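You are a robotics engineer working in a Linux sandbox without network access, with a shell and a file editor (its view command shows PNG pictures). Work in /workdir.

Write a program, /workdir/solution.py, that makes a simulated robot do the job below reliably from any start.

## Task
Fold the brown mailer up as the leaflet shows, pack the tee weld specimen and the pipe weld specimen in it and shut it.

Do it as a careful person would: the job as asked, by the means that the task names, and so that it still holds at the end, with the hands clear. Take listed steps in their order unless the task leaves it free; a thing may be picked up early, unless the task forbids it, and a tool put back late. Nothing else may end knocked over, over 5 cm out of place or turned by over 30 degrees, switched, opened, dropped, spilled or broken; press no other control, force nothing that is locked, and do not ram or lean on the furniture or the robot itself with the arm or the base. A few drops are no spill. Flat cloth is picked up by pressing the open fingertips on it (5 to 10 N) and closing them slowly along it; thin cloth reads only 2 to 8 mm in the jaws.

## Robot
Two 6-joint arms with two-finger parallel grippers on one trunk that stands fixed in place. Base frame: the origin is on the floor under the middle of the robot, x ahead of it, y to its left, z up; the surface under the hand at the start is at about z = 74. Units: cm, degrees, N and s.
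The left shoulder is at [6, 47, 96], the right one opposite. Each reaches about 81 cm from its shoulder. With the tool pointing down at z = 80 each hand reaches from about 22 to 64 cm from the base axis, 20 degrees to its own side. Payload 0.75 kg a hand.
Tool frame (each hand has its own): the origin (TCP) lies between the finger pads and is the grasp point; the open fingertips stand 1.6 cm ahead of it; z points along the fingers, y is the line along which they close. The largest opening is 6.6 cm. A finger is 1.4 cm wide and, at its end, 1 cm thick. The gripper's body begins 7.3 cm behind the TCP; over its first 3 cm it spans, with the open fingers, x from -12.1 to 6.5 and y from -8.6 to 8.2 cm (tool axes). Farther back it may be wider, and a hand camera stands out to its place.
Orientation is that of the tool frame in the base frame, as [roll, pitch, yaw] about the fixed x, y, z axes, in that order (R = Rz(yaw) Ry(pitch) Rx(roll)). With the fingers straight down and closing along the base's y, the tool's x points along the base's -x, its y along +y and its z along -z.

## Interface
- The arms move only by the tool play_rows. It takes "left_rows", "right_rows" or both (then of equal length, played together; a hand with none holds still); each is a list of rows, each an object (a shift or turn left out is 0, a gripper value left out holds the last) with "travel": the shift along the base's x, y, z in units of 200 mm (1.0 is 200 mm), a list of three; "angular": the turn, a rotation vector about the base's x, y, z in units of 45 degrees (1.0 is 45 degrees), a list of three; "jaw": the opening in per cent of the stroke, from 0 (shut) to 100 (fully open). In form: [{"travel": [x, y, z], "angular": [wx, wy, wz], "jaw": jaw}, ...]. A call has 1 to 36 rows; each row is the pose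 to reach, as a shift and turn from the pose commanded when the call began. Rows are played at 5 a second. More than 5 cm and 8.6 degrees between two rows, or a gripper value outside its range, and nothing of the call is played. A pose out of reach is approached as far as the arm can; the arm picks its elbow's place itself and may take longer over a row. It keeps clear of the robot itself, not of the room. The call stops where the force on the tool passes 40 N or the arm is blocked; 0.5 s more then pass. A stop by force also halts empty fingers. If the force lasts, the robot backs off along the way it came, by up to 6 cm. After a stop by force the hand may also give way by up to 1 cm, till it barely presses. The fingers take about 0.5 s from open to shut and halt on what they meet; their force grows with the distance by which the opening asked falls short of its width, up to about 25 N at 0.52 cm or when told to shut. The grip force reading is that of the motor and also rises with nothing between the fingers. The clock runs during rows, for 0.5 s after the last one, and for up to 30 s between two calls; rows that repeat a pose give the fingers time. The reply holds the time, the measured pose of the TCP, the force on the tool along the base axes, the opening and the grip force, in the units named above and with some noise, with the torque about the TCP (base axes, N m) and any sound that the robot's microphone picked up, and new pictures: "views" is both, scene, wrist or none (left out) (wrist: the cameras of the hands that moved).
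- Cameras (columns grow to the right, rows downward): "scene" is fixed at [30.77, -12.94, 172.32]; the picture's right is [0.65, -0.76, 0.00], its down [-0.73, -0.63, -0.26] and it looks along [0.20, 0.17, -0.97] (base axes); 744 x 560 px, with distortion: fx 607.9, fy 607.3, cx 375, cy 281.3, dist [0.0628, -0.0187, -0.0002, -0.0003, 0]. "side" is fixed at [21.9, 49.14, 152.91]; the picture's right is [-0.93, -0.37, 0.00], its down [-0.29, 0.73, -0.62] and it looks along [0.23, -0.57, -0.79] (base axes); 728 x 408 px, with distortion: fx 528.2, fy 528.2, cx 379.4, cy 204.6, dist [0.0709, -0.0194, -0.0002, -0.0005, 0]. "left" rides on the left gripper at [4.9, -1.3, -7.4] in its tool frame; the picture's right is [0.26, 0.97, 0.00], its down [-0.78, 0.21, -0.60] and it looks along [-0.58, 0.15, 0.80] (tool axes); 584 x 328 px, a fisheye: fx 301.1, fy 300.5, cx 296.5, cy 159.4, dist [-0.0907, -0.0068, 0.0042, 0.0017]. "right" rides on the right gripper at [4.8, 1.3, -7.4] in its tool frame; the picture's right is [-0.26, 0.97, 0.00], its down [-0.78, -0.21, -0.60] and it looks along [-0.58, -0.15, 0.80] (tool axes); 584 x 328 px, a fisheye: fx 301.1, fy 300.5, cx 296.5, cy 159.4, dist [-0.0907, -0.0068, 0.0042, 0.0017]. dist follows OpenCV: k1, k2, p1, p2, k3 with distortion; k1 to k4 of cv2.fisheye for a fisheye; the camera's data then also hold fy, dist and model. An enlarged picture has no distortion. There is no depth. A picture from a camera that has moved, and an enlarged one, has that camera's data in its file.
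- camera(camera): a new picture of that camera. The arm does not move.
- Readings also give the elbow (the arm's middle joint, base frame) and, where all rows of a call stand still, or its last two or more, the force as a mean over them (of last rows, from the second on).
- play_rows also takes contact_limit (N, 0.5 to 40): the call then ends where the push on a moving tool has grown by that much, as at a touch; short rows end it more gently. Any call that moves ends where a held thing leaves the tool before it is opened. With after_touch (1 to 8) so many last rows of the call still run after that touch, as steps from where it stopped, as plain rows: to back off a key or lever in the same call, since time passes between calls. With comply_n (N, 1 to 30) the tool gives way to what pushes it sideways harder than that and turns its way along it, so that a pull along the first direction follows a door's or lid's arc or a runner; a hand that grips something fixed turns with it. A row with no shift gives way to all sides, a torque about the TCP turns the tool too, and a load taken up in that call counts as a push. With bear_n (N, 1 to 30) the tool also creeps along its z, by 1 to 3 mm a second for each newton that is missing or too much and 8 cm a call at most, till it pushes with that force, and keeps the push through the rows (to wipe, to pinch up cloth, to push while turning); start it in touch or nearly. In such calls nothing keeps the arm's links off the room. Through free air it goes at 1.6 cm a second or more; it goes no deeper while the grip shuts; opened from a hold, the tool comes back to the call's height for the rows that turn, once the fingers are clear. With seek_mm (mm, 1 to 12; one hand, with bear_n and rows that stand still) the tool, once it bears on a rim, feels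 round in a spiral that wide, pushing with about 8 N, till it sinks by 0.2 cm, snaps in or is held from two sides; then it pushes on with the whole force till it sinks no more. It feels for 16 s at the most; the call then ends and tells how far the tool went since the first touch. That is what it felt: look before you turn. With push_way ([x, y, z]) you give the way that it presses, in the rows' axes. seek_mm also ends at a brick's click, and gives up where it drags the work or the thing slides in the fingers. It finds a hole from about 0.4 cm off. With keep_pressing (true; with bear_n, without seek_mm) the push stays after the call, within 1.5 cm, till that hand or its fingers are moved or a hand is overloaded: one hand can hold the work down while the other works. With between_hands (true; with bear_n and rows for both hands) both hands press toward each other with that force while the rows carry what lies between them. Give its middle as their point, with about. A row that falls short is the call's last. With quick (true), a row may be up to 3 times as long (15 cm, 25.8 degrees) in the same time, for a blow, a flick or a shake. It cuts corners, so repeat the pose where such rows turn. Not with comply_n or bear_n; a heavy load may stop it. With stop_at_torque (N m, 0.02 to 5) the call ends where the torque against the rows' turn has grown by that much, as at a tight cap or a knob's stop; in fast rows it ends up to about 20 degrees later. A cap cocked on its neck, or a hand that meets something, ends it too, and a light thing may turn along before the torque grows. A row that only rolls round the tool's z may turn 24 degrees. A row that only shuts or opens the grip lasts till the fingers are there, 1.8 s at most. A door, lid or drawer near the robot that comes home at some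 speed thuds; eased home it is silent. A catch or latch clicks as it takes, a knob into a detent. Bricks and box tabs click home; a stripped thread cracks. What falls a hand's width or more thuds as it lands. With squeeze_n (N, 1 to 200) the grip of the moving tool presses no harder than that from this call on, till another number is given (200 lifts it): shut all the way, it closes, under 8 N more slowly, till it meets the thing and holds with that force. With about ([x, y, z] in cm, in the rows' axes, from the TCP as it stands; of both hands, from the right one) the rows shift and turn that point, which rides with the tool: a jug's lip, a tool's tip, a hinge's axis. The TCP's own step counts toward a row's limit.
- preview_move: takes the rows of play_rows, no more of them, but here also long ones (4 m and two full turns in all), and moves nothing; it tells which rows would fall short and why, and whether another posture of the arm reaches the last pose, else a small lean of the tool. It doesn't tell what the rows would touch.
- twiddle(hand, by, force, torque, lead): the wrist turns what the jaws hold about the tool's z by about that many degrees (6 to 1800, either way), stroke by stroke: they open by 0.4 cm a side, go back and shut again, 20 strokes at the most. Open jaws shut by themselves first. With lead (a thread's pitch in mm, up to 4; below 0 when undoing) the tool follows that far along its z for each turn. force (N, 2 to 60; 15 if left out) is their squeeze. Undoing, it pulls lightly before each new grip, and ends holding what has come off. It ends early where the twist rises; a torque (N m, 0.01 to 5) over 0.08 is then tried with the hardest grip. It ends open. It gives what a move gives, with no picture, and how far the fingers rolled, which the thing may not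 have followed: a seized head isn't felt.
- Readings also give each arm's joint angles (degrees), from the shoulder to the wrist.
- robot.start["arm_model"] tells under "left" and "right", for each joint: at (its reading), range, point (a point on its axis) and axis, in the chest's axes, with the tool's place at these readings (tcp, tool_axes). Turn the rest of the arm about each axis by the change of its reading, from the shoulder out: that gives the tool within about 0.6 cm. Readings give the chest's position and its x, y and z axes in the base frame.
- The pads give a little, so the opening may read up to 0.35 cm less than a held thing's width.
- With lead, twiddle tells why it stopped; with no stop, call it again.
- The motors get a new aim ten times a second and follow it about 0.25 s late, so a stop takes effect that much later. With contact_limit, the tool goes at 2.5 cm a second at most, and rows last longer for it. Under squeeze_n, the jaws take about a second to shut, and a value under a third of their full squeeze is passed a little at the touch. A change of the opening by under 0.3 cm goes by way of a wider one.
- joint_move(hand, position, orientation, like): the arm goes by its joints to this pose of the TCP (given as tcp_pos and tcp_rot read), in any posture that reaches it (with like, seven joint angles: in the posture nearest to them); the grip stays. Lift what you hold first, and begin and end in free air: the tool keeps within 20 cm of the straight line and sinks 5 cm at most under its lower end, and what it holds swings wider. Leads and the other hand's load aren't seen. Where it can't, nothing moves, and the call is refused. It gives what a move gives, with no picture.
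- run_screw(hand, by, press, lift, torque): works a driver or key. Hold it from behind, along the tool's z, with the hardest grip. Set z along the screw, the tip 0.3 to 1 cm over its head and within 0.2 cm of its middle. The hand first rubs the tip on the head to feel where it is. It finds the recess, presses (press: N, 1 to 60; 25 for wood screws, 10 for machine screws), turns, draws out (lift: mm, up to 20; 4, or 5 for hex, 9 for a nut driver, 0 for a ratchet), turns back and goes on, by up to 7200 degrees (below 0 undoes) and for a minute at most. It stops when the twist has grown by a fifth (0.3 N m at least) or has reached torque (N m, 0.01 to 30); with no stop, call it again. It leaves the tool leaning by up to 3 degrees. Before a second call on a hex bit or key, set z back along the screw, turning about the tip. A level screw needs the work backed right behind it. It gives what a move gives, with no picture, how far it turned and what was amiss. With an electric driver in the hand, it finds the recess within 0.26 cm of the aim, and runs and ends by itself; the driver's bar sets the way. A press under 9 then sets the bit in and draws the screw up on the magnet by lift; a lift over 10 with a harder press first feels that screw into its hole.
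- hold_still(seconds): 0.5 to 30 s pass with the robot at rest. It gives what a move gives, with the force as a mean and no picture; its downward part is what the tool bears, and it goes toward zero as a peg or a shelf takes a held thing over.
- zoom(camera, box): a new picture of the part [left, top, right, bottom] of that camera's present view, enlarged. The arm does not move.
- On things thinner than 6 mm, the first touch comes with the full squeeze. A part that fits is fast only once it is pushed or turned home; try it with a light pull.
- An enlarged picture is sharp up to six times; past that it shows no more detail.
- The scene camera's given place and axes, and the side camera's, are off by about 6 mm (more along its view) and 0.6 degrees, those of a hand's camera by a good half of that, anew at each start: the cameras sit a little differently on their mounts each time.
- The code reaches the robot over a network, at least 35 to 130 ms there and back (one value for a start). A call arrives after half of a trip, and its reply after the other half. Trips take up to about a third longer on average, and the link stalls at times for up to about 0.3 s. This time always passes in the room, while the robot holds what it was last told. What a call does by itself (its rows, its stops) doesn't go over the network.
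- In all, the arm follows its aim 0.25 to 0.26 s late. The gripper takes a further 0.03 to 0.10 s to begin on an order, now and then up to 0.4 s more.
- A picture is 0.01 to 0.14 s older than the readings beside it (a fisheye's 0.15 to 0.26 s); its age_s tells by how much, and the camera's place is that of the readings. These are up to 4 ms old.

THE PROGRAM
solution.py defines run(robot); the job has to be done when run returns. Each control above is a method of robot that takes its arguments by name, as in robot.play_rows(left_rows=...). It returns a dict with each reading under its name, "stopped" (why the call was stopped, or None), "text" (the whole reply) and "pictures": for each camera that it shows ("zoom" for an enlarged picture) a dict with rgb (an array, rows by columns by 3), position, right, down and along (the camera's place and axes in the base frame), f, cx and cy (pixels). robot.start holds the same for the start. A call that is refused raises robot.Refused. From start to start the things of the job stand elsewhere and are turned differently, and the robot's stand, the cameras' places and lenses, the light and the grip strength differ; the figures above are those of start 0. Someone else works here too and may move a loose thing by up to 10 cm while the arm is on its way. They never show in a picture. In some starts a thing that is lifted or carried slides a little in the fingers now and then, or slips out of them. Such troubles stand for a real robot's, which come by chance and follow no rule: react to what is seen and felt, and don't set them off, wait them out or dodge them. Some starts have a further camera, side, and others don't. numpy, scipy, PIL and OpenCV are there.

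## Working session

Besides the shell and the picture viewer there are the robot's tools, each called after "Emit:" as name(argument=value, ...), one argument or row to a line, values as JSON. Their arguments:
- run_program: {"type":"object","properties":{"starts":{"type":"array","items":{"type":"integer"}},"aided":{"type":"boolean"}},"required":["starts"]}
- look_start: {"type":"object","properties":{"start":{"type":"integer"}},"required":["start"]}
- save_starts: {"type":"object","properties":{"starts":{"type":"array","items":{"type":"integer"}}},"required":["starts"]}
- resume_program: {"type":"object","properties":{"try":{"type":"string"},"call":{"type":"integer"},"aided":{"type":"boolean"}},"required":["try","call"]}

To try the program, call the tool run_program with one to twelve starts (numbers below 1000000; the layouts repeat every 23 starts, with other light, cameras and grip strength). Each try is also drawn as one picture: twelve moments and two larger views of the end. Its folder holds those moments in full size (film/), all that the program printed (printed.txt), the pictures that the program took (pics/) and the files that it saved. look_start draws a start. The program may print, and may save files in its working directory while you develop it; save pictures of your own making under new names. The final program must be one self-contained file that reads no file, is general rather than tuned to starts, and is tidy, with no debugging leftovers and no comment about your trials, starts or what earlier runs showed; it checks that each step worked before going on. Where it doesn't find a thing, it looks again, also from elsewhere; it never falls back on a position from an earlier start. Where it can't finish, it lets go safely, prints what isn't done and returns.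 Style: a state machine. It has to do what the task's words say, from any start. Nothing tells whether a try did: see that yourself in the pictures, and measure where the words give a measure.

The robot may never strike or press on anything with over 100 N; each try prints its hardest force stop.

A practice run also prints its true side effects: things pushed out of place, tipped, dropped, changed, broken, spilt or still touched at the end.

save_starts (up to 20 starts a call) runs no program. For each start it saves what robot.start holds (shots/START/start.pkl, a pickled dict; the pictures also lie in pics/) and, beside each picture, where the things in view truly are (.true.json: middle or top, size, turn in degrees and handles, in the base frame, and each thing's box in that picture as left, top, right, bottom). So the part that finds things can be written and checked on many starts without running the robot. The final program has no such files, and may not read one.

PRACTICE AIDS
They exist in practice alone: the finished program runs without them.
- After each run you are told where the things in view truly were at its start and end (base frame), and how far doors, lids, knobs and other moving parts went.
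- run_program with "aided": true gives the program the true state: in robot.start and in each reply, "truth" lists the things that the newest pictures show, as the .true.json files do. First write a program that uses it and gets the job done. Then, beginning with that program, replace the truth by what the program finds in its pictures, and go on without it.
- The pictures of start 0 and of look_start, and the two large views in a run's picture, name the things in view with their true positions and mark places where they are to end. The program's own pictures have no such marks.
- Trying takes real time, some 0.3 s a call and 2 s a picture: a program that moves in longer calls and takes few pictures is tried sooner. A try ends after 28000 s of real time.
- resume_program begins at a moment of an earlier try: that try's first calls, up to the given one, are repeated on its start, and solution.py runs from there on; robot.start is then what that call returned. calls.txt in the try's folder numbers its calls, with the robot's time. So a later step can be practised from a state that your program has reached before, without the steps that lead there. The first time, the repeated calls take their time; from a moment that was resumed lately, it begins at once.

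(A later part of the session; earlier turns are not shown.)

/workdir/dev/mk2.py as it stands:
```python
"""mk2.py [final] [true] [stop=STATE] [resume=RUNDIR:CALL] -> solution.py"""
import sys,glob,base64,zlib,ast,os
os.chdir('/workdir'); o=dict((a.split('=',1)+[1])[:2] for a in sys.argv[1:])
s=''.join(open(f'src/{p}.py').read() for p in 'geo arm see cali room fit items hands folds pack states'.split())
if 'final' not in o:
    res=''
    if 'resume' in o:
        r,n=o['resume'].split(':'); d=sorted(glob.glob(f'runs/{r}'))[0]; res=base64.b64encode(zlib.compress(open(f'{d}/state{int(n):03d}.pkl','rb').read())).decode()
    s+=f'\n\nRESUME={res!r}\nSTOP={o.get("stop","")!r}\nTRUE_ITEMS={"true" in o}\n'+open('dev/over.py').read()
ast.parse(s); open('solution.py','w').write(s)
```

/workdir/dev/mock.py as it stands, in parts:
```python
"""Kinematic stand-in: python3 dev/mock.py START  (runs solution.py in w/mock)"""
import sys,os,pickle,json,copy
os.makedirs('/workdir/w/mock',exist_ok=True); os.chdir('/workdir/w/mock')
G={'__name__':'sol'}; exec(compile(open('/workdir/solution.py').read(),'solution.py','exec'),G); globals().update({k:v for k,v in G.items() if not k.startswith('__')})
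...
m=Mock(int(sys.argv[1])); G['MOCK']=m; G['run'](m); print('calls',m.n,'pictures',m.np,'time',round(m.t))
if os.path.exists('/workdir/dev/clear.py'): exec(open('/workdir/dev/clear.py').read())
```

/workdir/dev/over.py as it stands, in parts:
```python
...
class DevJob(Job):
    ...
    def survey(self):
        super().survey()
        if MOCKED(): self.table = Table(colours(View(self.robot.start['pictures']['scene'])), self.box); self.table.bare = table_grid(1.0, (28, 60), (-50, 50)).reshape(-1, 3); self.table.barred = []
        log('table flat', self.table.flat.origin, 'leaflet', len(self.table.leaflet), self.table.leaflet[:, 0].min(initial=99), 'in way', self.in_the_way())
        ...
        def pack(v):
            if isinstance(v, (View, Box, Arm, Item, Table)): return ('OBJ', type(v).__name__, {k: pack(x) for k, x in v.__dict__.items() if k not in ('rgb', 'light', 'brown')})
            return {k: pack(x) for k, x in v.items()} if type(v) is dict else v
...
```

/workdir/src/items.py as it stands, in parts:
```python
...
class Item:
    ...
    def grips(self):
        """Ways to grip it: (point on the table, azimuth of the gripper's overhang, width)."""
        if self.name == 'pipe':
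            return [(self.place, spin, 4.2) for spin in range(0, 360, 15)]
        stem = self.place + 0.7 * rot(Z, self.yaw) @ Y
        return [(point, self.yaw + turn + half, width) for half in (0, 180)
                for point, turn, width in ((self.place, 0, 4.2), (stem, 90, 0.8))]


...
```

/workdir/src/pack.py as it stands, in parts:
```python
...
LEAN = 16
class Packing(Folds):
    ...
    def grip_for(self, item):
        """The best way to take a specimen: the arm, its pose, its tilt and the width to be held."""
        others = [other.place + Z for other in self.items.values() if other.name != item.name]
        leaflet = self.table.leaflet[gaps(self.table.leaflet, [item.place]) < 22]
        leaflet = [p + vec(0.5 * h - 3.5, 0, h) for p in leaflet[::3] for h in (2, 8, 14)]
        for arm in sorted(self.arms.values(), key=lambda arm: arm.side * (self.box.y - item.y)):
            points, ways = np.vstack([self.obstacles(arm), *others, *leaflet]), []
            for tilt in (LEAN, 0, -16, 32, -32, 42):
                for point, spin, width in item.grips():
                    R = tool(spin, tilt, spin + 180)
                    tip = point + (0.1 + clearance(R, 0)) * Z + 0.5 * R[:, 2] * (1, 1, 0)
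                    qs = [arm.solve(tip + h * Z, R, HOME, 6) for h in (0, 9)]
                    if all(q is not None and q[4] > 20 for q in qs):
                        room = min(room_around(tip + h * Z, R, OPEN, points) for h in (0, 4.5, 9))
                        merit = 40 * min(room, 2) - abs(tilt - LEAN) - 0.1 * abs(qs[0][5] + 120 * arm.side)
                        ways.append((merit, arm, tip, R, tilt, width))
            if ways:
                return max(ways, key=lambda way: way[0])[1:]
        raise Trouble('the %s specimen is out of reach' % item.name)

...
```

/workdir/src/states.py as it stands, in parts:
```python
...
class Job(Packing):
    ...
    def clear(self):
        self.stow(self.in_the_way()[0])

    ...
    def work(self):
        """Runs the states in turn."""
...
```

```bash
cd /workdir; python3 - <<'E'
s=open('src/pack.py').read()
s=s.replace("merit = 40 * min(room, 2) - abs(tilt - LEAN) - 0.1","merit = 40 * min(room, 2) - abs(tilt - LEAN) - 2 * width - 0.1")
open('src/pack.py','w').write(s)
s=open('src/items.py').read()
s=s.replace("self.place + 0.7 * rot","self.place + 0.5 * rot")
open('src/items.py','w').write(s)
s=open('dev/mock.py').read()
s=s.replace("os.makedirs('/workdir/w/mock',exist_ok=True); os.chdir('/workdir/w/mock')","WD='/workdir/w/mock'+(sys.argv[1] if len(sys.argv)>2 else ''); os.makedirs(WD,exist_ok=True); os.chdir(WD)")
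s=s.replace("if os.path.exists('/workdir/dev/clear.py'):","if len(sys.argv)<3 or sys.argv[2]=='c':")
open('dev/mock.py','w').write(s)
s=open('dev/over.py').read()
s=s.replace("self.table.barred = []","self.table.barred = []; self.table.flat.y = self.table.work.y = -6 if self.box.yaw < -150 else 0")
open('dev/over.py','w').write(s)
E
python3 dev/mk2.py true 'stop=folding the front'; export OMP_NUM_THREADS=1 OPENBLAS_NUM_THREADS=1; time (seq 0 22 | xargs -P2 -I{} python3 dev/mock.py {} n >/dev/null); for i in $(seq 0 22); do echo -n "$i: "; grep -E '^(table|!! t|!! r|==|   grip)' w/mock$i/log.txt | cut -c1-150 | tr '\n' ';'; echo; done
```

```text
0: table flat [35.  0. 74.] leaflet 123 74.0 in way ['pipe'];   grip pipe left tilt 16 width 4.2;== stop t211;
1: table flat [29.5  0.  74. ] leaflet 228 59.0 in way ['tee', 'pipe'];   grip tee right tilt 16 width 0.8;   grip pipe left tilt 16 width 4.2;== stop t252;
2: table flat [31.  0. 74.] leaflet 214 61.0 in way ['tee', 'pipe'];   grip tee right tilt 16 width 0.8;   grip pipe left tilt 16 width 4.2;== stop t243;
3: table flat [33.  0. 74.] leaflet 152 61.0 in way ['pipe'];   grip pipe left tilt 16 width 4.2;== stop t229;
4: table flat [35.  0. 74.] leaflet 167 69.0 in way [];== stop t205;
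5: table flat [34.5  0.  74. ] leaflet 135 72.0 in way ['tee', 'pipe'];   grip tee right tilt 16 width 4.2;   grip pipe left tilt 16 width 4.2;== stop t253;
6: table flat [35.  0. 74.] leaflet 192 67.0 in way ['pipe'];   grip pipe left tilt 16 width 4.2;== stop t230;
7: table flat [34.5  0.  74. ] leaflet 136 72.0 in way ['tee'];   grip tee right tilt 16 width 0.8;== stop t227;
8: table flat [35. -6. 74.] leaflet 205 52.0 in way ['tee', 'pipe'];   grip tee right tilt 16 width 0.8;   grip pipe left tilt 42 width 4.2;== stop t251;
9: table flat [32.5  0.  74. ] leaflet 188 68.0 in way ['pipe'];   grip pipe left tilt 16 width 4.2;== stop t233;
10: table flat [29.5  0.  74. ] leaflet 244 59.0 in way ['tee'];   grip tee right tilt 16 width 0.8;== stop t227;
11: table flat [35.  0. 74.] leaflet 150 65.0 in way ['tee', 'pipe'];   grip tee right tilt 16 width 4.2;   grip pipe left tilt 16 width 4.2;== stop t250;
12: table flat [30.  0. 74.] leaflet 223 61.0 in way ['pipe'];   grip pipe left tilt 16 width 4.2;== stop t229;
13: table flat [32.5  0.  74. ] leaflet 191 65.0 in way ['pipe'];   grip pipe left tilt 16 width 4.2;== stop t231;
14: table flat [35.  0. 74.] leaflet 129 76.0 in way ['tee', 'pipe'];   grip tee right tilt 16 width 0.8;   grip pipe left tilt 16 width 4.2;== stop t231;
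15: table flat [30.  0. 74.] leaflet 172 60.0 in way ['tee'];   grip tee right tilt 16 width 0.8;== stop t222;
16: table flat [31.5  0.  74. ] leaflet 230 61.0 in way ['tee'];   grip tee right tilt 16 width 0.8;== stop t225;
17: table flat [32.  0. 74.] leaflet 190 62.0 in way ['tee', 'pipe'];   grip tee right tilt 16 width 0.8;   grip pipe left tilt 16 width 4.2;== stop t229;
18: table flat [35.  0. 74.] leaflet 126 76.0 in way ['tee', 'pipe'];   grip tee right tilt 16 width 4.2;   grip pipe left tilt 16 width 4.2;== stop t252;
19: table flat [34.  0. 74.] leaflet 191 65.0 in way ['tee', 'pipe'];   grip tee right tilt 16 width 0.8;   grip pipe left tilt 16 width 4.2;== stop t245;
20: table flat [32.  0. 74.] leaflet 194 63.0 in way [];== stop t205;
21: table flat [34.5  0.  74. ] leaflet 163 67.0 in way ['pipe'];   grip pipe left tilt 16 width 4.2;== stop t230;
22: table flat [34.5  0.  74. ] leaflet 160 69.0 in way ['tee'];   grip tee right tilt 16 width 4.2;== stop t226;
real	3m54.153s
user	7m20.570s
sys	0m4.791s
```

Emit:
run_program(
  starts=[24,25,26,28,31,32,33,35,36,38,41,45],
  aided=true,
)

```text
start 24: the program ran to its end; ended at 329 s after 215 calls; force stops 0; side effects: none; picture: runs/056_start24/film.png
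truly, at the start (base frame, cm): brown mailer middle [26.6, -9.0, 74.1], turned -60.0 degrees; tee weld specimen middle [42.5, -25.8, 74.8], turned -11.0 degrees; brown mailer inside top [26.9, -8.8, 74.3], turned -60.0 degrees; pipe weld specimen middle [40.9, 13.0, 74.8], turned -50.0 degrees; brown mailer left lid wing middle [35.2, 8.0, 74.1], turned to 0.0 degrees (shut 90.0, open 0.0); brown mailer left back ear middle [27.8, 4.7, 74.1], turned to 0.0 degrees (shut 90.0, open 0.0); brown mailer lid middle [40.4, -0.9, 74.1], turned to -0.0 degrees (shut 90.0, open 0.0); brown mailer back wall middle [33.6, -4.9, 74.1], turned to -0.0 degrees (shut 90.0, open 0.0); brown mailer tuck flap middle [46.9, 2.9, 74.1], turned to -0.0 degrees (shut 90.0, open 0.0); brown mailer left outer wall middle [20.4, 1.6, 74.1], turned to -0.0 degrees (shut 90.0, open 0.0); brown mailer right inner wall middle [36.1, -25.3, 74.1], turned to -0.0 degrees (shut 90.0, open 0.0); brown mailer left wall top middle [18.7, 4.4, 74.1], turned to -0.0 degrees (shut 90.0, open 0.0); brown mailer left inner wall middle [17.1, 7.2, 74.1], turned to -0.0 degrees (shut 90.0, open 0.0); brown mailer right wall top middle [34.4, -22.5, 74.1], turned to -0.0 degrees (shut 90.0, open 0.0); brown mailer right outer wall middle [32.8, -19.7, 74.1], turned to -0.0 degrees (shut 90.0, open 0.0); brown mailer right lid wing middle [45.7, -9.9, 74.1], turned to 0.0 degrees (shut 90.0, open 0.0)
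truly, at the end (base frame, cm): brown mailer middle [26.7, -9.2, 74.2], turned -59.0 degrees; tee weld specimen middle [44.2, -32.0, 74.8], turned -10.0 degrees; brown mailer inside top [27.0, -9.0, 74.3], turned -59.0 degrees; pipe weld specimen middle [50.7, 26.0, 74.8], turned -50.0 degrees; brown mailer right front ear middle [25.6, -22.9, 74.2], turned to -0.0 degrees (shut 90.0, open 0.0); brown mailer left back ear middle [27.8, 4.6, 74.2], turned to 0.0 degrees (shut 90.0, open 0.0); brown mailer left lid wing middle [35.2, 7.9, 74.2], turned to 0.0 degrees (shut 90.0, open 0.0); brown mailer left inner wall middle [17.1, 7.0, 74.2], turned to -0.0 degrees (shut 90.0, open 0.0); brown mailer right inner wall middle [36.3, -25.3, 74.2], turned to -0.0 degrees (shut 90.0, open 0.0); brown mailer left wall top middle [18.7, 4.2, 74.2], turned to -0.0 degrees (shut 90.0, open 0.0); brown mailer right wall top middle [34.7, -22.6, 74.2], turned to -0.1 degrees (shut 90.0, open 0.0); brown mailer left outer wall middle [20.4, 1.4, 74.2], turned to 0.0 degrees (shut 90.0, open 0.0); brown mailer right outer wall middle [33.0, -19.7, 74.2], turned to 0.0 degrees (shut 90.0, open 0.0); brown mailer front wall middle [19.8, -13.3, 74.2], turned to -0.0 degrees (shut 90.0, open 0.0); brown mailer lid middle [40.5, -1.0, 74.2], turned to 0.0 degrees (shut 90.0, open 0.0); brown mailer back wall middle [33.7, -5.0, 74.1], turned to 0.0 degrees (shut 90.0, open 0.0)
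truly, parts that move: brown mailer left lid wing turns from 90 (shut) to 0 (open) degrees: 0 at the start, 0 to 0 on the way, 0 at the end; brown mailer left back ear turns from 90 (shut) to 0 (open) degrees: 0 at the start, 0 to 0 on the way, 0 at the end; brown mailer lid turns from 90 (shut) to 0 (open) degrees: -0 at the start, -0 to -0 on the way, 0 at the end; brown mailer back wall turns from 90 (shut) to 0 (open) degrees: -0 at the start, -0 to -0 on the way, 0 at the end; brown mailer tuck flap turns from 90 (shut) to 0 (open) degrees: -0 at the start, -0 to -0 on the way, -0 at the end; brown mailer left outer wall turns from 90 (shut) to 0 (open) degrees: -0 at the start, -0 to -0 on the way, 0 at the end; brown mailer right inner wall turns from 90 (shut) to 0 (open) degrees: -0 at the start, -0 to -0 on the way, -0 at the end; brown mailer left wall top turns from 90 (shut) to 0 (open) degrees: -0 at the start, -0 to -0 on the way, -0 at the end

start 25: the program ran to its end; ended at 381 s after 215 calls; force stops 1, the hardest at 40 N; side effects: none; picture: runs/056_start25/film.png
truly, at the start (base frame, cm): brown mailer middle [29.4, -6.2, 74.1], turned -89.0 degrees; tee weld specimen middle [41.7, -25.7, 74.8], turned 108.0 degrees; brown mailer inside top [29.8, -6.2, 74.3], turned -89.0 degrees; pipe weld specimen middle [51.2, 15.7, 74.8], turned -28.0 degrees; brown mailer left back ear middle [37.2, 5.1, 74.1], turned to 0.0 degrees (shut 90.0, open 0.0); brown mailer left outer wall middle [29.3, 6.1, 74.1], turned to -0.0 degrees (shut 90.0, open 0.0); brown mailer left wall top middle [29.2, 9.4, 74.1], turned to -0.0 degrees (shut 90.0, open 0.0); brown mailer left inner wall middle [29.2, 12.6, 74.1], turned to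 -0.0 degrees (shut 90.0, open 0.0); brown mailer left lid wing middle [45.3, 4.3, 74.1], turned to 0.0 degrees (shut 90.0, open 0.0); brown mailer back wall middle [37.5, -6.1, 74.1], turned to -0.0 degrees (shut 90.0, open 0.0); brown mailer left front ear middle [21.3, 5.0, 74.1], turned to -0.0 degrees (shut 90.0, open 0.0); brown mailer lid middle [45.4, -6.0, 74.1], turned to -0.0 degrees (shut 90.0, open 0.0); brown mailer front wall middle [21.3, -6.3, 74.1], turned to 0.0 degrees (shut 90.0, open 0.0); brown mailer right back ear middle [37.4, -17.4, 74.1], turned to 0.0 degrees (shut 90.0, open 0.0); brown mailer right inner wall middle [29.5, -25.0, 74.1], turned to -0.0 degrees (shut 90.0, open 0.0); brown mailer right wall top middle [29.5, -21.8, 74.1], turned to -0.0 degrees (shut 90.0, open 0.0)
truly, at the end (base frame, cm): brown mailer middle [37.1, 0.2, 74.1], turned -90.0 degrees; tee weld specimen middle [43.2, -31.0, 74.8], turned 107.0 degrees; brown mailer inside top [37.5, 0.2, 74.3], turned -90.0 degrees; pipe weld specimen middle [51.7, 22.9, 74.8], turned -22.0 degrees; brown mailer left front ear middle [30.6, 11.5, 76.6], turned to 0.3 degrees (shut 90.0, open 0.0); brown mailer right inner wall middle [37.1, -18.6, 74.3], turned to 0.1 degrees (shut 90.0, open 0.0); brown mailer left inner wall middle [37.1, 19.0, 74.2], turned to -0.0 degrees (shut 90.0, open 0.0); brown mailer right front ear middle [30.5, -11.0, 76.6], turned to 0.0 degrees (shut 90.0, open 0.0); brown mailer left wall top middle [37.1, 15.8, 74.2], turned to 0.7 degrees (shut 90.0, open 0.0); brown mailer right wall top middle [37.1, -15.4, 74.2], turned to 0.9 degrees (shut 90.0, open 0.0); brown mailer left outer wall middle [37.1, 12.5, 74.2], turned to 0.2 degrees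 (shut 90.0, open 0.0); brown mailer right outer wall middle [37.1, -12.1, 74.2], turned to 0.7 degrees (shut 90.0, open 0.0); brown mailer left back ear middle [44.4, 11.4, 76.0], turned to 0.2 degrees (shut 90.0, open 0.0); brown mailer right back ear middle [44.4, -11.0, 76.0], turned to 0.1 degrees (shut 90.0, open 0.0); brown mailer right lid wing middle [50.5, -10.1, 81.4], turned to 6.6 degrees (shut 90.0, open 0.0); brown mailer left lid wing middle [50.6, 10.5, 81.2], turned to 0.2 degrees (shut 90.0, open 0.0)
truly, parts that move: brown mailer left back ear turns from 90 (shut) to 0 (open) degrees: 0 at the start, 0 to 0.2 on the way, 0.2 at the end; brown mailer left outer wall turns from 90 (shut) to 0 (open) degrees: -0 at the start, -0.1 to 0.3 on the way, 0.2 at the end; brown mailer left wall top turns from 90 (shut) to 0 (open) degrees: -0 at the start, -0 to 0.7 on the way, 0.7 at the end; brown mailer left inner wall turns from 90 (shut) to 0 (open) degrees: -0 at the start, -0 to -0 on the way, -0 at the end; brown mailer left lid wing turns from 90 (shut) to 0 (open) degrees: 0 at the start, 0 to 0.2 on the way, 0.2 at the end; brown mailer back wall turns from 90 (shut) to 0 (open) degrees: -0 at the start, -0 to 81.2 on the way, 39.9 at the end; brown mailer left front ear turns from 90 (shut) to 0 (open) degrees: -0 at the start, -0 to 0.3 on the way, 0.3 at the end; brown mailer lid turns from 90 (shut) to 0 (open) degrees: -0 at the start, -2.4 to 7.5 on the way, 0.2 at the end

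start 26: the program ran to its end; ended at 378 s after 203 calls; force stops 0; side effects: none; picture: runs/056_start26/film.png
truly, at the start (base frame, cm): brown mailer middle [29.4, -3.3, 74.1], turned -72.0 degrees; tee weld specimen middle [44.4, -31.8, 74.8], turned 138.0 degrees; brown mailer inside top [29.8, -3.2, 74.3], turned -72.0 degrees; pipe weld specimen middle [51.6, 13.6, 74.8], turned 30.0 degrees; brown mailer left back ear middle [33.6, 9.8, 74.1], turned to 0.0 degrees (shut 90.0, open 0.0); brown mailer left lid wing middle [41.6, 11.5, 74.1], turned to 0.0 degrees (shut 90.0, open 0.0); brown mailer right inner wall middle [35.2, -21.2, 74.1], turned to -0.0 degrees (shut 90.0, open 0.0); brown mailer left outer wall middle [25.7, 8.4, 74.1], turned to -0.0 degrees (shut 90.0, open 0.0); brown mailer left wall top middle [24.7, 11.5, 74.1], turned to -0.0 degrees (shut 90.0, open 0.0); brown mailer left inner wall middle [23.7, 14.6, 74.1], turned to -0.0 degrees (shut 90.0, open 0.0); brown mailer right wall top middle [34.2, -18.1, 74.1], turned to -0.0 degrees (shut 90.0, open 0.0); brown mailer back wall middle [37.2, -0.8, 74.1], turned to -0.0 degrees (shut 90.0, open 0.0); brown mailer right outer wall middle [33.2, -15.0, 74.1], turned to -0.0 degrees (shut 90.0, open 0.0); brown mailer right back ear middle [40.5, -11.6, 74.1], turned to 0.0 degrees (shut 90.0, open 0.0); brown mailer lid middle [44.7, 1.6, 74.1], turned to -0.0 degrees (shut 90.0, open 0.0); brown mailer left front ear middle [18.4, 5.0, 74.1], turned to -0.0 degrees (shut 90.0, open 0.0)
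truly, at the end (base frame, cm): brown mailer middle [37.5, 1.9, 74.1], turned -91.0 degrees; tee weld specimen middle [44.4, -31.8, 74.8], turned 138.0 degrees; brown mailer inside top [37.9, 1.8, 74.3], turned -91.0 degrees; pipe weld specimen middle [51.4, 22.7, 74.8], turned 31.0 degrees; brown mailer right inner wall middle [37.3, -16.9, 74.3], turned to -0.0 degrees (shut 90.0, open 0.0); brown mailer left inner wall middle [37.6, 20.6, 74.2], turned to -0.0 degrees (shut 90.0, open 0.0); brown mailer right front ear middle [30.8, -9.3, 76.6], turned to 0.0 degrees (shut 90.0, open 0.0); brown mailer left front ear middle [31.0, 13.2, 76.6], turned to 0.4 degrees (shut 90.0, open 0.0); brown mailer right wall top middle [37.3, -13.7, 74.2], turned to 0.7 degrees (shut 90.0, open 0.0); brown mailer left wall top middle [37.6, 17.4, 74.2], turned to 0.7 degrees (shut 90.0, open 0.0); brown mailer right outer wall middle [37.3, -10.4, 74.2], turned to 0.7 degrees (shut 90.0, open 0.0); brown mailer left outer wall middle [37.6, 14.2, 74.2], turned to 0.3 degrees (shut 90.0, open 0.0); brown mailer left back ear middle [44.8, 13.0, 76.0], turned to 0.6 degrees (shut 90.0, open 0.0); brown mailer right back ear middle [44.7, -9.5, 75.9], turned to 0.0 degrees (shut 90.0, open 0.0); brown mailer right lid wing middle [50.8, -8.6, 81.3], turned to 5.0 degrees (shut 90.0, open 0.0); brown mailer left lid wing middle [51.1, 12.1, 81.1], turned to 0.6 degrees (shut 90.0, open 0.0)
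truly, parts that move: brown mailer left back ear turns from 90 (shut) to 0 (open) degrees: 0 at the start, 0 to 0.7 on the way, 0.6 at the end; brown mailer left lid wing turns from 90 (shut) to 0 (open) degrees: 0 at the start, 0 to 0.6 on the way, 0.6 at the end; brown mailer right inner wall turns from 90 (shut) to 0 (open) degrees: -0 at the start, -0 to -0 on the way, -0 at the end; brown mailer left outer wall turns from 90 (shut) to 0 (open) degrees: -0 at the start, -0.1 to 0.6 on the way, 0.3 at the end; brown mailer left wall top turns from 90 (shut) to 0 (open) degrees: -0 at the start, -0 to 0.8 on the way, 0.7 at the end; brown mailer left inner wall turns from 90 (shut) to 0 (open) degrees: -0 at the start, -0 to -0 on the way, -0 at the end; brown mailer right wall top turns from 90 (shut) to 0 (open) degrees: -0 at the start, -0 to 0.8 on the way, 0.7 at the end; brown mailer back wall turns from 90 (shut) to 0 (open) degrees: -0 at the start, -0 to 80.3 on the way, 39.5 at the end

start 28: the program ran to its end; ended at 362 s after 198 calls; force stops 0; side effects: none; picture: runs/056_start28/film.png
truly, at the start (base frame, cm): brown mailer middle [39.0, -1.8, 74.1], turned -52.0 degrees; tee weld specimen middle [63.0, -19.3, 74.8], turned -164.0 degrees; brown mailer inside top [39.3, -1.6, 74.3], turned -52.0 degrees; pipe weld specimen middle [54.4, 22.1, 74.8], turned 105.0 degrees; monitor power key middle [54.2, -69.4, 102.2], slid to -0.0 (shut 0.0, open 0.2); screen lift column middle [46.3, -99.7, 93.3], slid to -0.0 (shut -5.0, open 15.0); teaching monitor middle [37.7, -96.5, 121.9], turned to 0.0 degrees (shut -8.0, open 3.0)
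truly, at the end (base frame, cm): brown mailer middle [37.2, 0.4, 74.1], turned -90.0 degrees; tee weld specimen middle [54.1, -26.7, 74.8], turned -164.0 degrees; brown mailer inside top [37.6, 0.4, 74.3], turned -90.0 degrees; pipe weld specimen middle [50.3, 26.4, 74.8], turned 106.0 degrees; brown mailer right inner wall middle [37.2, -18.4, 74.3], turned to -0.0 degrees (shut 90.0, open 0.0); brown mailer left front ear middle [30.7, 11.6, 76.6], turned to 0.7 degrees (shut 90.0, open 0.0); brown mailer left inner wall middle [37.2, 19.1, 74.3], turned to -0.0 degrees (shut 90.0, open 0.0); brown mailer right front ear middle [30.7, -10.9, 76.6], turned to 0.0 degrees (shut 90.0, open 0.0); brown mailer right wall top middle [37.2, -15.2, 74.2], turned to 0.4 degrees (shut 90.0, open 0.0); brown mailer left wall top middle [37.2, 15.9, 74.2], turned to 0.7 degrees (shut 90.0, open 0.0); brown mailer right outer wall middle [37.2, -11.9, 74.2], turned to 0.6 degrees (shut 90.0, open 0.0); brown mailer left outer wall middle [37.2, 12.7, 74.2], turned to 0.4 degrees (shut 90.0, open 0.0); brown mailer left back ear middle [44.5, 11.6, 76.0], turned to 1.1 degrees (shut 90.0, open 0.0); brown mailer right back ear middle [44.6, -10.9, 75.9], turned to 0.0 degrees (shut 90.0, open 0.0); brown mailer right lid wing middle [50.7, -10.0, 81.3], turned to 5.5 degrees (shut 90.0, open 0.0); brown mailer left lid wing middle [50.8, 10.7, 81.1], turned to 1.0 degrees (shut 90.0, open 0.0)
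truly, parts that move: monitor power key slides from 0 (shut) to 2 (open) mm: -0 at the start, -0 to -0 on the way, -0 at the end; screen lift column slides from -50 (shut) to 150 (open) mm: -0 at the start, -0 to -0 on the way, -0 at the end; teaching monitor turns from -8 (shut) to 3 (open) degrees: 0 at the start, 0 to 0 on the way, 0 at the end; brown mailer left inner wall turns from 90 (shut) to 0 (open) degrees: -0 at the start, -0 to -0 on the way, -0 at the end; brown mailer left lid wing turns from 90 (shut) to 0 (open) degrees: 0 at the start, 0 to 1.1 on the way, 1 at the end; brown mailer left back ear turns from 90 (shut) to 0 (open) degrees: 0 at the start, 0 to 1.1 on the way, 1.1 at the end; brown mailer left wall top turns from 90 (shut) to 0 (open) degrees: -0 at the start, -0 to 0.8 on the way, 0.7 at the end; brown mailer left outer wall turns from 90 (shut) to 0 (open) degrees: -0 at the start, -0.1 to 1 on the way, 0.4 at the end

start 31: the program ran to its end; ended at 506 s after 267 calls; force stops 1, the hardest at 40 N; side effects: none; picture: runs/056_start31/film.png
truly, at the start (base frame, cm): brown mailer middle [38.0, -0.8, 74.1], turned -160.0 degrees; tee weld specimen middle [40.0, -31.9, 74.8], turned 20.0 degrees; brown mailer inside top [38.1, -1.2, 74.3], turned -160.0 degrees; pipe weld specimen middle [69.5, 18.9, 74.8], turned 9.0 degrees; short square tube offcut middle [62.2, 87.7, 106.1], turned 135.0 degrees; medium square tube offcut middle [60.1, 95.5, 107.1], turned 127.0 degrees; brown mailer right back ear middle [30.1, -12.1, 74.1], turned to 0.0 degrees (shut 90.0, open 0.0); brown mailer right lid wing middle [33.6, -19.4, 74.1], turned to 0.0 degrees (shut 90.0, open 0.0); brown mailer back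 wall middle [40.7, -8.5, 74.1], turned to -0.0 degrees (shut 90.0, open 0.0); brown mailer lid middle [43.4, -15.9, 74.1], turned to -0.0 degrees (shut 90.0, open 0.0); brown mailer right outer wall middle [26.4, -5.0, 74.1], turned to -0.0 degrees (shut 90.0, open 0.0); brown mailer right wall top middle [23.3, -6.1, 74.1], turned to -0.0 degrees (shut 90.0, open 0.0); brown mailer right inner wall middle [20.3, -7.1, 74.1], turned to -0.0 degrees (shut 90.0, open 0.0); brown mailer tuck flap middle [45.9, -23.1, 74.1], turned to -0.0 degrees (shut 90.0, open 0.0); brown mailer right front ear middle [24.7, 2.9, 74.1], turned to -0.0 degrees (shut 90.0, open 0.0); brown mailer left lid wing middle [53.1, -12.5, 74.1], turned to 0.0 degrees (shut 90.0, open 0.0)
truly, at the end (base frame, cm): brown mailer middle [37.1, -5.2, 77.5], turned -92.0 degrees; tee weld specimen middle [43.9, -51.7, 74.8], turned 21.0 degrees; brown mailer inside top [37.5, -5.2, 77.4], turned -92.0 degrees; pipe weld specimen middle [51.7, 22.3, 74.8], turned 10.0 degrees; brown mailer left front ear middle [31.4, 6.2, 82.6], turned to 0.2 degrees (shut 90.0, open 0.0); brown mailer right front ear middle [30.7, -16.3, 82.6], turned to 0.0 degrees (shut 90.0, open 0.0); brown mailer left inner wall middle [37.7, 13.5, 77.6], turned to -0.0 degrees (shut 90.0, open 0.0); brown mailer right inner wall middle [36.7, -24.0, 77.5], turned to -0.0 degrees (shut 90.0, open 0.0); brown mailer left wall top middle [37.6, 10.3, 77.5], turned to 0.6 degrees (shut 90.0, open 0.0); brown mailer right wall top middle [36.7, -20.8, 77.5], turned to 0.9 degrees (shut 90.0, open 0.0); brown mailer left outer wall middle [37.5, 7.1, 77.5], turned to 0.2 degrees (shut 90.0, open 0.0); brown mailer right outer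 wall middle [36.8, -17.5, 77.5], turned to 0.0 degrees (shut 90.0, open 0.0); brown mailer front wall middle [31.0, -5.1, 82.7], turned to 0.3 degrees (shut 90.0, open 0.0); brown mailer left back ear middle [44.2, 5.8, 74.2], turned to 0.3 degrees (shut 90.0, open 0.0); brown mailer right back ear middle [43.6, -16.7, 74.2], turned to 0.1 degrees (shut 90.0, open 0.0); brown mailer right lid wing middle [51.7, -16.0, 74.3], turned to 3.9 degrees (shut 90.0, open 0.0)
truly, parts that move: brown mailer right back ear turns from 90 (shut) to 0 (open) degrees: 0 at the start, 0 to 0.1 on the way, 0.1 at the end; brown mailer right lid wing turns from 90 (shut) to 0 (open) degrees: 0 at the start, -18.4 to 87 on the way, 3.9 at the end; brown mailer back wall turns from 90 (shut) to 0 (open) degrees: -0 at the start, -0.1 to 78.7 on the way, 39.4 at the end; brown mailer lid turns from 90 (shut) to 0 (open) degrees: -0 at the start, -0.7 to 8.7 on the way, 0.5 at the end; brown mailer right outer wall turns from 90 (shut) to 0 (open) degrees: -0 at the start, -0.1 to 0.1 on the way, 0 at the end; brown mailer right wall top turns from 90 (shut) to 0 (open) degrees: -0 at the start, -0 to 1 on the way, 0.9 at the end; brown mailer right inner wall turns from 90 (shut) to 0 (open) degrees: -0 at the start, -0 to -0 on the way, -0 at the end; brown mailer tuck flap turns from 90 (shut) to 0 (open) degrees: -0 at the start, -0 to 0.2 on the way, 0.2 at the end

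start 32: the program ran to its end; ended at 303 s after 168 calls; force stops 0; side effects: none; picture: runs/056_start32/film.png
truly, at the start (base frame, cm): brown mailer middle [32.7, -14.4, 74.1], turned -78.0 degrees; tee weld specimen middle [52.4, -40.0, 74.8], turned -166.0 degrees; brown mailer inside top [33.1, -14.3, 74.3], turned -78.0 degrees; pipe weld specimen middle [43.7, 13.5, 74.8], turned -90.0 degrees; brown mailer right inner wall middle [36.4, -32.8, 74.1], turned to -0.0 degrees (shut 90.0, open 0.0); brown mailer right wall top middle [35.8, -29.7, 74.1], turned to -0.0 degrees (shut 90.0, open 0.0); brown mailer right outer wall middle [35.1, -26.4, 74.1], turned to -0.0 degrees (shut 90.0, open 0.0); brown mailer right front ear middle [27.1, -27.0, 74.1], turned to -0.0 degrees (shut 90.0, open 0.0); brown mailer right back ear middle [42.7, -23.8, 74.1], turned to 0.0 degrees (shut 90.0, open 0.0); brown mailer left inner wall middle [28.9, 4.0, 74.1], turned to -0.0 degrees (shut 90.0, open 0.0); brown mailer right lid wing middle [50.5, -21.3, 74.1], turned to 0.0 degrees (shut 90.0, open 0.0); brown mailer left wall top middle [29.6, 0.9, 74.1], turned to -0.0 degrees (shut 90.0, open 0.0); brown mailer left outer wall middle [30.2, -2.3, 74.1], turned to -0.0 degrees (shut 90.0, open 0.0); brown mailer left front ear middle [22.6, -5.0, 74.1], turned to -0.0 degrees (shut 90.0, open 0.0); brown mailer left back ear middle [38.2, -1.8, 74.1], turned to 0.0 degrees (shut 90.0, open 0.0); brown mailer front wall middle [24.8, -16.0, 74.1], turned to 0.0 degrees (shut 90.0, open 0.0)
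truly, at the end (base frame, cm): brown mailer middle [36.9, 0.0, 74.1], turned -91.0 degrees; tee weld specimen middle [52.4, -40.0, 74.8], turned -166.0 degrees; brown mailer inside top [37.3, 0.0, 74.3], turned -91.0 degrees; pipe weld specimen middle [50.6, 20.9, 74.8], turned -90.0 degrees; brown mailer right inner wall middle [36.7, -18.8, 74.3], turned to -0.0 degrees (shut 90.0, open 0.0); brown mailer left front ear middle [30.5, 11.3, 76.6], turned to 0.5 degrees (shut 90.0, open 0.0); brown mailer left inner wall middle [37.1, 18.8, 74.2], turned to 0.2 degrees (shut 90.0, open 0.0); brown mailer right front ear middle [30.2, -11.2, 76.6], turned to 0.2 degrees (shut 90.0, open 0.0); brown mailer right wall top middle [36.7, -15.6, 74.2], turned to 0.9 degrees (shut 90.0, open 0.0); brown mailer left wall top middle [37.1, 15.6, 74.2], turned to -0.2 degrees (shut 90.0, open 0.0); brown mailer left outer wall middle [37.0, 12.3, 74.2], turned to 0.4 degrees (shut 90.0, open 0.0); brown mailer right outer wall middle [36.7, -12.3, 74.2], turned to 0.8 degrees (shut 90.0, open 0.0); brown mailer left back ear middle [44.3, 11.2, 76.0], turned to 0.7 degrees (shut 90.0, open 0.0); brown mailer right back ear middle [44.1, -11.3, 75.9], turned to 0.1 degrees (shut 90.0, open 0.0); brown mailer right lid wing middle [50.2, -10.5, 81.2], turned to 4.7 degrees (shut 90.0, open 0.0); brown mailer left lid wing middle [50.6, 10.2, 81.1], turned to 0.7 degrees (shut 90.0, open 0.0)
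truly, parts that move: brown mailer right inner wall turns from 90 (shut) to 0 (open) degrees: -0 at the start, -0 to -0 on the way, -0 at the end; brown mailer right wall top turns from 90 (shut) to 0 (open) degrees: -0 at the start, -0 to 1 on the way, 0.9 at the end; brown mailer right outer wall turns from 90 (shut) to 0 (open) degrees: -0 at the start, -0.1 to 0.8 on the way, 0.8 at the end; brown mailer right front ear turns from 90 (shut) to 0 (open) degrees: -0 at the start, -0 to 0.2 on the way, 0.2 at the end; brown mailer right back ear turns from 90 (shut) to 0 (open) degrees: 0 at the start, 0 to 0.1 on the way, 0.1 at the end; brown mailer left inner wall turns from 90 (shut) to 0 (open) degrees: -0 at the start, -0 to 0.2 on the way, 0.2 at the end; brown mailer right lid wing turns from 90 (shut) to 0 (open) degrees: 0 at the start, -17.8 to 85.7 on the way, 4.7 at the end; brown mailer left wall top turns from 90 (shut) to 0 (open) degrees: -0 at the start, -0.2 to 0.5 on the way, -0.2 at the end

start 33: the program ran to its end; ended at 312 s after 177 calls; force stops 0; side effects: none; picture: runs/056_start33/film.png
truly, at the start (base frame, cm): brown mailer middle [29.5, 7.2, 74.1], turned -91.0 degrees; tee weld specimen middle [39.0, -12.1, 74.8], turned 169.0 degrees; brown mailer inside top [29.9, 7.1, 74.3], turned -91.0 degrees; pipe weld specimen middle [48.9, 44.9, 74.8], turned 128.0 degrees; brown mailer left inner wall middle [29.9, 25.9, 74.1], turned to -0.0 degrees (shut 90.0, open 0.0); brown mailer left wall top middle [29.8, 22.7, 74.1], turned to -0.0 degrees (shut 90.0, open 0.0); brown mailer left back ear middle [37.7, 18.2, 74.1], turned to 0.0 degrees (shut 90.0, open 0.0); brown mailer left outer wall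 middle [29.8, 19.5, 74.1], turned to -0.0 degrees (shut 90.0, open 0.0); brown mailer left lid wing middle [45.8, 17.1, 74.1], turned to 0.0 degrees (shut 90.0, open 0.0); brown mailer left front ear middle [21.8, 18.6, 74.1], turned to -0.0 degrees (shut 90.0, open 0.0); brown mailer right outer wall middle [29.2, -5.1, 74.1], turned to -0.0 degrees (shut 90.0, open 0.0); brown mailer right wall top middle [29.1, -8.4, 74.1], turned to -0.0 degrees (shut 90.0, open 0.0); brown mailer right inner wall middle [29.0, -11.6, 74.1], turned to -0.0 degrees (shut 90.0, open 0.0); brown mailer right front ear middle [21.2, -3.9, 74.1], turned to -0.0 degrees (shut 90.0, open 0.0); brown mailer right back ear middle [37.1, -4.3, 74.1], turned to 0.0 degrees (shut 90.0, open 0.0); brown mailer back wall middle [37.6, 7.0, 74.1], turned to -0.0 degrees (shut 90.0, open 0.0)
truly, at the end (base frame, cm): brown mailer middle [37.3, 0.4, 74.1], turned -90.0 degrees; tee weld specimen middle [51.5, -20.4, 74.8], turned 169.0 degrees; brown mailer inside top [37.7, 0.4, 74.3], turned -90.0 degrees; pipe weld specimen middle [48.9, 44.9, 74.8], turned 128.0 degrees; brown mailer left front ear middle [30.7, 11.6, 76.6], turned to 0.2 degrees (shut 90.0, open 0.0); brown mailer right front ear middle [30.8, -10.9, 76.6], turned to -0.0 degrees (shut 90.0, open 0.0); brown mailer left inner wall middle [37.2, 19.2, 74.3], turned to -0.0 degrees (shut 90.0, open 0.0); brown mailer right inner wall middle [37.4, -18.4, 74.2], turned to 0.0 degrees (shut 90.0, open 0.0); brown mailer left wall top middle [37.2, 16.0, 74.2], turned to 1.0 degrees (shut 90.0, open 0.0); brown mailer right wall top middle [37.4, -15.2, 74.2], turned to 0.1 degrees (shut 90.0, open 0.0); brown mailer left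 outer wall middle [37.2, 12.7, 74.2], turned to 0.7 degrees (shut 90.0, open 0.0); brown mailer right outer wall middle [37.4, -11.9, 74.2], turned to 0.6 degrees (shut 90.0, open 0.0); brown mailer left back ear middle [44.6, 11.7, 75.9], turned to 0.1 degrees (shut 90.0, open 0.0); brown mailer right back ear middle [44.7, -10.8, 75.9], turned to 0.0 degrees (shut 90.0, open 0.0); brown mailer left lid wing middle [50.9, 10.8, 81.0], turned to 0.1 degrees (shut 90.0, open 0.0); brown mailer right lid wing middle [50.9, -9.8, 81.1], turned to 5.5 degrees (shut 90.0, open 0.0)
truly, parts that move: brown mailer left inner wall turns from 90 (shut) to 0 (open) degrees: -0 at the start, -0 to -0 on the way, -0 at the end; brown mailer left wall top turns from 90 (shut) to 0 (open) degrees: -0 at the start, -0 to 1.2 on the way, 1 at the end; brown mailer left back ear turns from 90 (shut) to 0 (open) degrees: 0 at the start, 0 to 0.1 on the way, 0.1 at the end; brown mailer left outer wall turns from 90 (shut) to 0 (open) degrees: -0 at the start, -0.1 to 0.9 on the way, 0.7 at the end; brown mailer left lid wing turns from 90 (shut) to 0 (open) degrees: 0 at the start, 0 to 0.1 on the way, 0.1 at the end; brown mailer left front ear turns from 90 (shut) to 0 (open) degrees: -0 at the start, -0 to 0.3 on the way, 0.2 at the end; brown mailer right outer wall turns from 90 (shut) to 0 (open) degrees: -0 at the start, -0.1 to 0.8 on the way, 0.6 at the end; brown mailer right wall top turns from 90 (shut) to 0 (open) degrees: -0 at the start, -0 to 0.4 on the way, 0.1 at the end

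start 35: the program ran to its end; ended at 330 s after 230 calls; force stops 0; side effects: none; picture: runs/056_start35/film.png
truly, at the start (base frame, cm): brown mailer middle [28.7, 0.8, 74.1], turned -61.0 degrees; tee weld specimen middle [51.5, -25.3, 74.8], turned -125.0 degrees; brown mailer inside top [29.0, 1.0, 74.3], turned -61.0 degrees; pipe weld specimen middle [52.1, 17.8, 74.8], turned 140.0 degrees; brown mailer right inner wall middle [37.8, -15.6, 74.1], turned to -0.0 degrees (shut 90.0, open 0.0); brown mailer right wall top middle [36.3, -12.8, 74.1], turned to -0.0 degrees (shut 90.0, open 0.0); brown mailer right outer wall middle [34.7, -9.9, 74.1], turned to -0.0 degrees (shut 90.0, open 0.0); brown mailer right front ear middle [27.2, -12.9, 74.1], turned to -0.0 degrees (shut 90.0, open 0.0); brown mailer left outer wall middle [22.7, 11.5, 74.1], turned to -0.0 degrees (shut 90.0, open 0.0); brown mailer left back ear middle [30.2, 14.5, 74.1], turned to 0.0 degrees (shut 90.0, open 0.0); brown mailer left wall top middle [21.1, 14.4, 74.1], turned to -0.0 degrees (shut 90.0, open 0.0); brown mailer back wall middle [35.8, 4.8, 74.1], turned to -0.0 degrees (shut 90.0, open 0.0); brown mailer left front ear middle [16.3, 6.7, 74.1], turned to -0.0 degrees (shut 90.0, open 0.0); brown mailer right back ear middle [41.1, -5.1, 74.1], turned to 0.0 degrees (shut 90.0, open 0.0); brown mailer front wall middle [21.6, -3.1, 74.1], turned to 0.0 degrees (shut 90.0, open 0.0); brown mailer left inner wall middle [19.5, 17.2, 74.1], turned to -0.0 degrees (shut 90.0, open 0.0)
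truly, at the end (base frame, cm): brown mailer middle [28.7, 0.8, 74.1], turned -61.0 degrees; tee weld specimen middle [51.5, -25.3, 74.8], turned -125.0 degrees; brown mailer inside top [29.0, 1.0, 74.3], turned -61.0 degrees; pipe weld specimen middle [51.7, 25.7, 74.8], turned 141.0 degrees; brown mailer left inner wall middle [19.5, 17.2, 74.1], turned to -0.0 degrees (shut 90.0, open 0.0); brown mailer right front ear middle [27.2, -12.9, 74.1], turned to -0.0 degrees (shut 90.0, open 0.0); brown mailer left wall top middle [21.1, 14.4, 74.1], turned to -0.0 degrees (shut 90.0, open 0.0); brown mailer left back ear middle [30.2, 14.5, 74.1], turned to 0.0 degrees (shut 90.0, open 0.0); brown mailer left outer wall middle [22.7, 11.5, 74.1], turned to -0.0 degrees (shut 90.0, open 0.0); brown mailer right inner wall middle [37.8, -15.6, 74.1], turned to -0.0 degrees (shut 90.0, open 0.0); brown mailer left lid wing middle [37.7, 17.7, 74.1], turned to 0.0 degrees (shut 90.0, open 0.0); brown mailer right wall top middle [36.3, -12.8, 74.1], turned to -0.0 degrees (shut 90.0, open 0.0); brown mailer right outer wall middle [34.7, -9.9, 74.1], turned to -0.0 degrees (shut 90.0, open 0.0); brown mailer left front ear middle [16.3, 6.7, 74.1], turned to -0.0 degrees (shut 90.0, open 0.0); brown mailer front wall middle [21.6, -3.1, 74.1], turned to 0.0 degrees (shut 90.0, open 0.0); brown mailer back wall middle [35.8, 4.8, 74.1], turned to -0.0 degrees (shut 90.0, open 0.0)
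truly, parts that move: brown mailer right inner wall turns from 90 (shut) to 0 (open) degrees: -0 at the start, -0 to -0 on the way, -0 at the end; brown mailer right wall top turns from 90 (shut) to 0 (open) degrees: -0 at the start, -0 to -0 on the way, -0 at the end; brown mailer right outer wall turns from 90 (shut) to 0 (open) degrees: -0 at the start, -0 to -0 on the way, -0 at the end; brown mailer right front ear turns from 90 (shut) to 0 (open) degrees: -0 at the start, -0 to -0 on the way, -0 at the end; brown mailer left outer wall turns from 90 (shut) to 0 (open) degrees: -0 at the start, -0 to -0 on the way, -0 at the end; brown mailer left back ear turns from 90 (shut) to 0 (open) degrees: 0 at the start, 0 to 0 on the way, 0 at the end; brown mailer left wall top turns from 90 (shut) to 0 (open) degrees: -0 at the start, -0 to -0 on the way, -0 at the end; brown mailer back wall turns from 90 (shut) to 0 (open) degrees: -0 at the start, -0 to -0 on the way, -0 at the end

start 36: the program ran to its end; ended at 365 s after 246 calls; force stops 8, the hardest at 46 N; side effects: none; picture: runs/056_start36/film.png
truly, at the start (base frame, cm): brown mailer middle [28.5, -14.4, 74.1], turned -96.0 degrees; tee weld specimen middle [36.3, -38.5, 74.8], turned -56.0 degrees; brown mailer inside top [28.9, -14.4, 74.3], turned -96.0 degrees; pipe weld specimen middle [54.8, 16.4, 74.8], turned 127.0 degrees; brown mailer left inner wall middle [30.4, 4.3, 74.1], turned to -0.0 degrees (shut 90.0, open 0.0); brown mailer left wall top middle [30.1, 1.1, 74.1], turned to -0.0 degrees (shut 90.0, open 0.0); brown mailer left outer wall middle [29.7, -2.2, 74.1], turned to -0.0 degrees (shut 90.0, open 0.0); brown mailer left back ear middle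 [37.6, -4.0, 74.1], turned to 0.0 degrees (shut 90.0, open 0.0); brown mailer left lid wing middle [45.5, -5.7, 74.1], turned to 0.0 degrees (shut 90.0, open 0.0); brown mailer left front ear middle [21.7, -2.4, 74.1], turned to -0.0 degrees (shut 90.0, open 0.0); brown mailer back wall middle [36.6, -15.2, 74.1], turned to -0.0 degrees (shut 90.0, open 0.0); brown mailer lid middle [44.5, -16.0, 74.1], turned to -0.0 degrees (shut 90.0, open 0.0); brown mailer front wall middle [20.5, -13.6, 74.1], turned to 0.0 degrees (shut 90.0, open 0.0); brown mailer right inner wall middle [26.7, -33.1, 74.1], turned to -0.0 degrees (shut 90.0, open 0.0); brown mailer right back ear middle [35.3, -26.4, 74.1], turned to 0.0 degrees (shut 90.0, open 0.0); brown mailer right wall top middle [27.0, -29.9, 74.1], turned to -0.0 degrees (shut 90.0, open 0.0)
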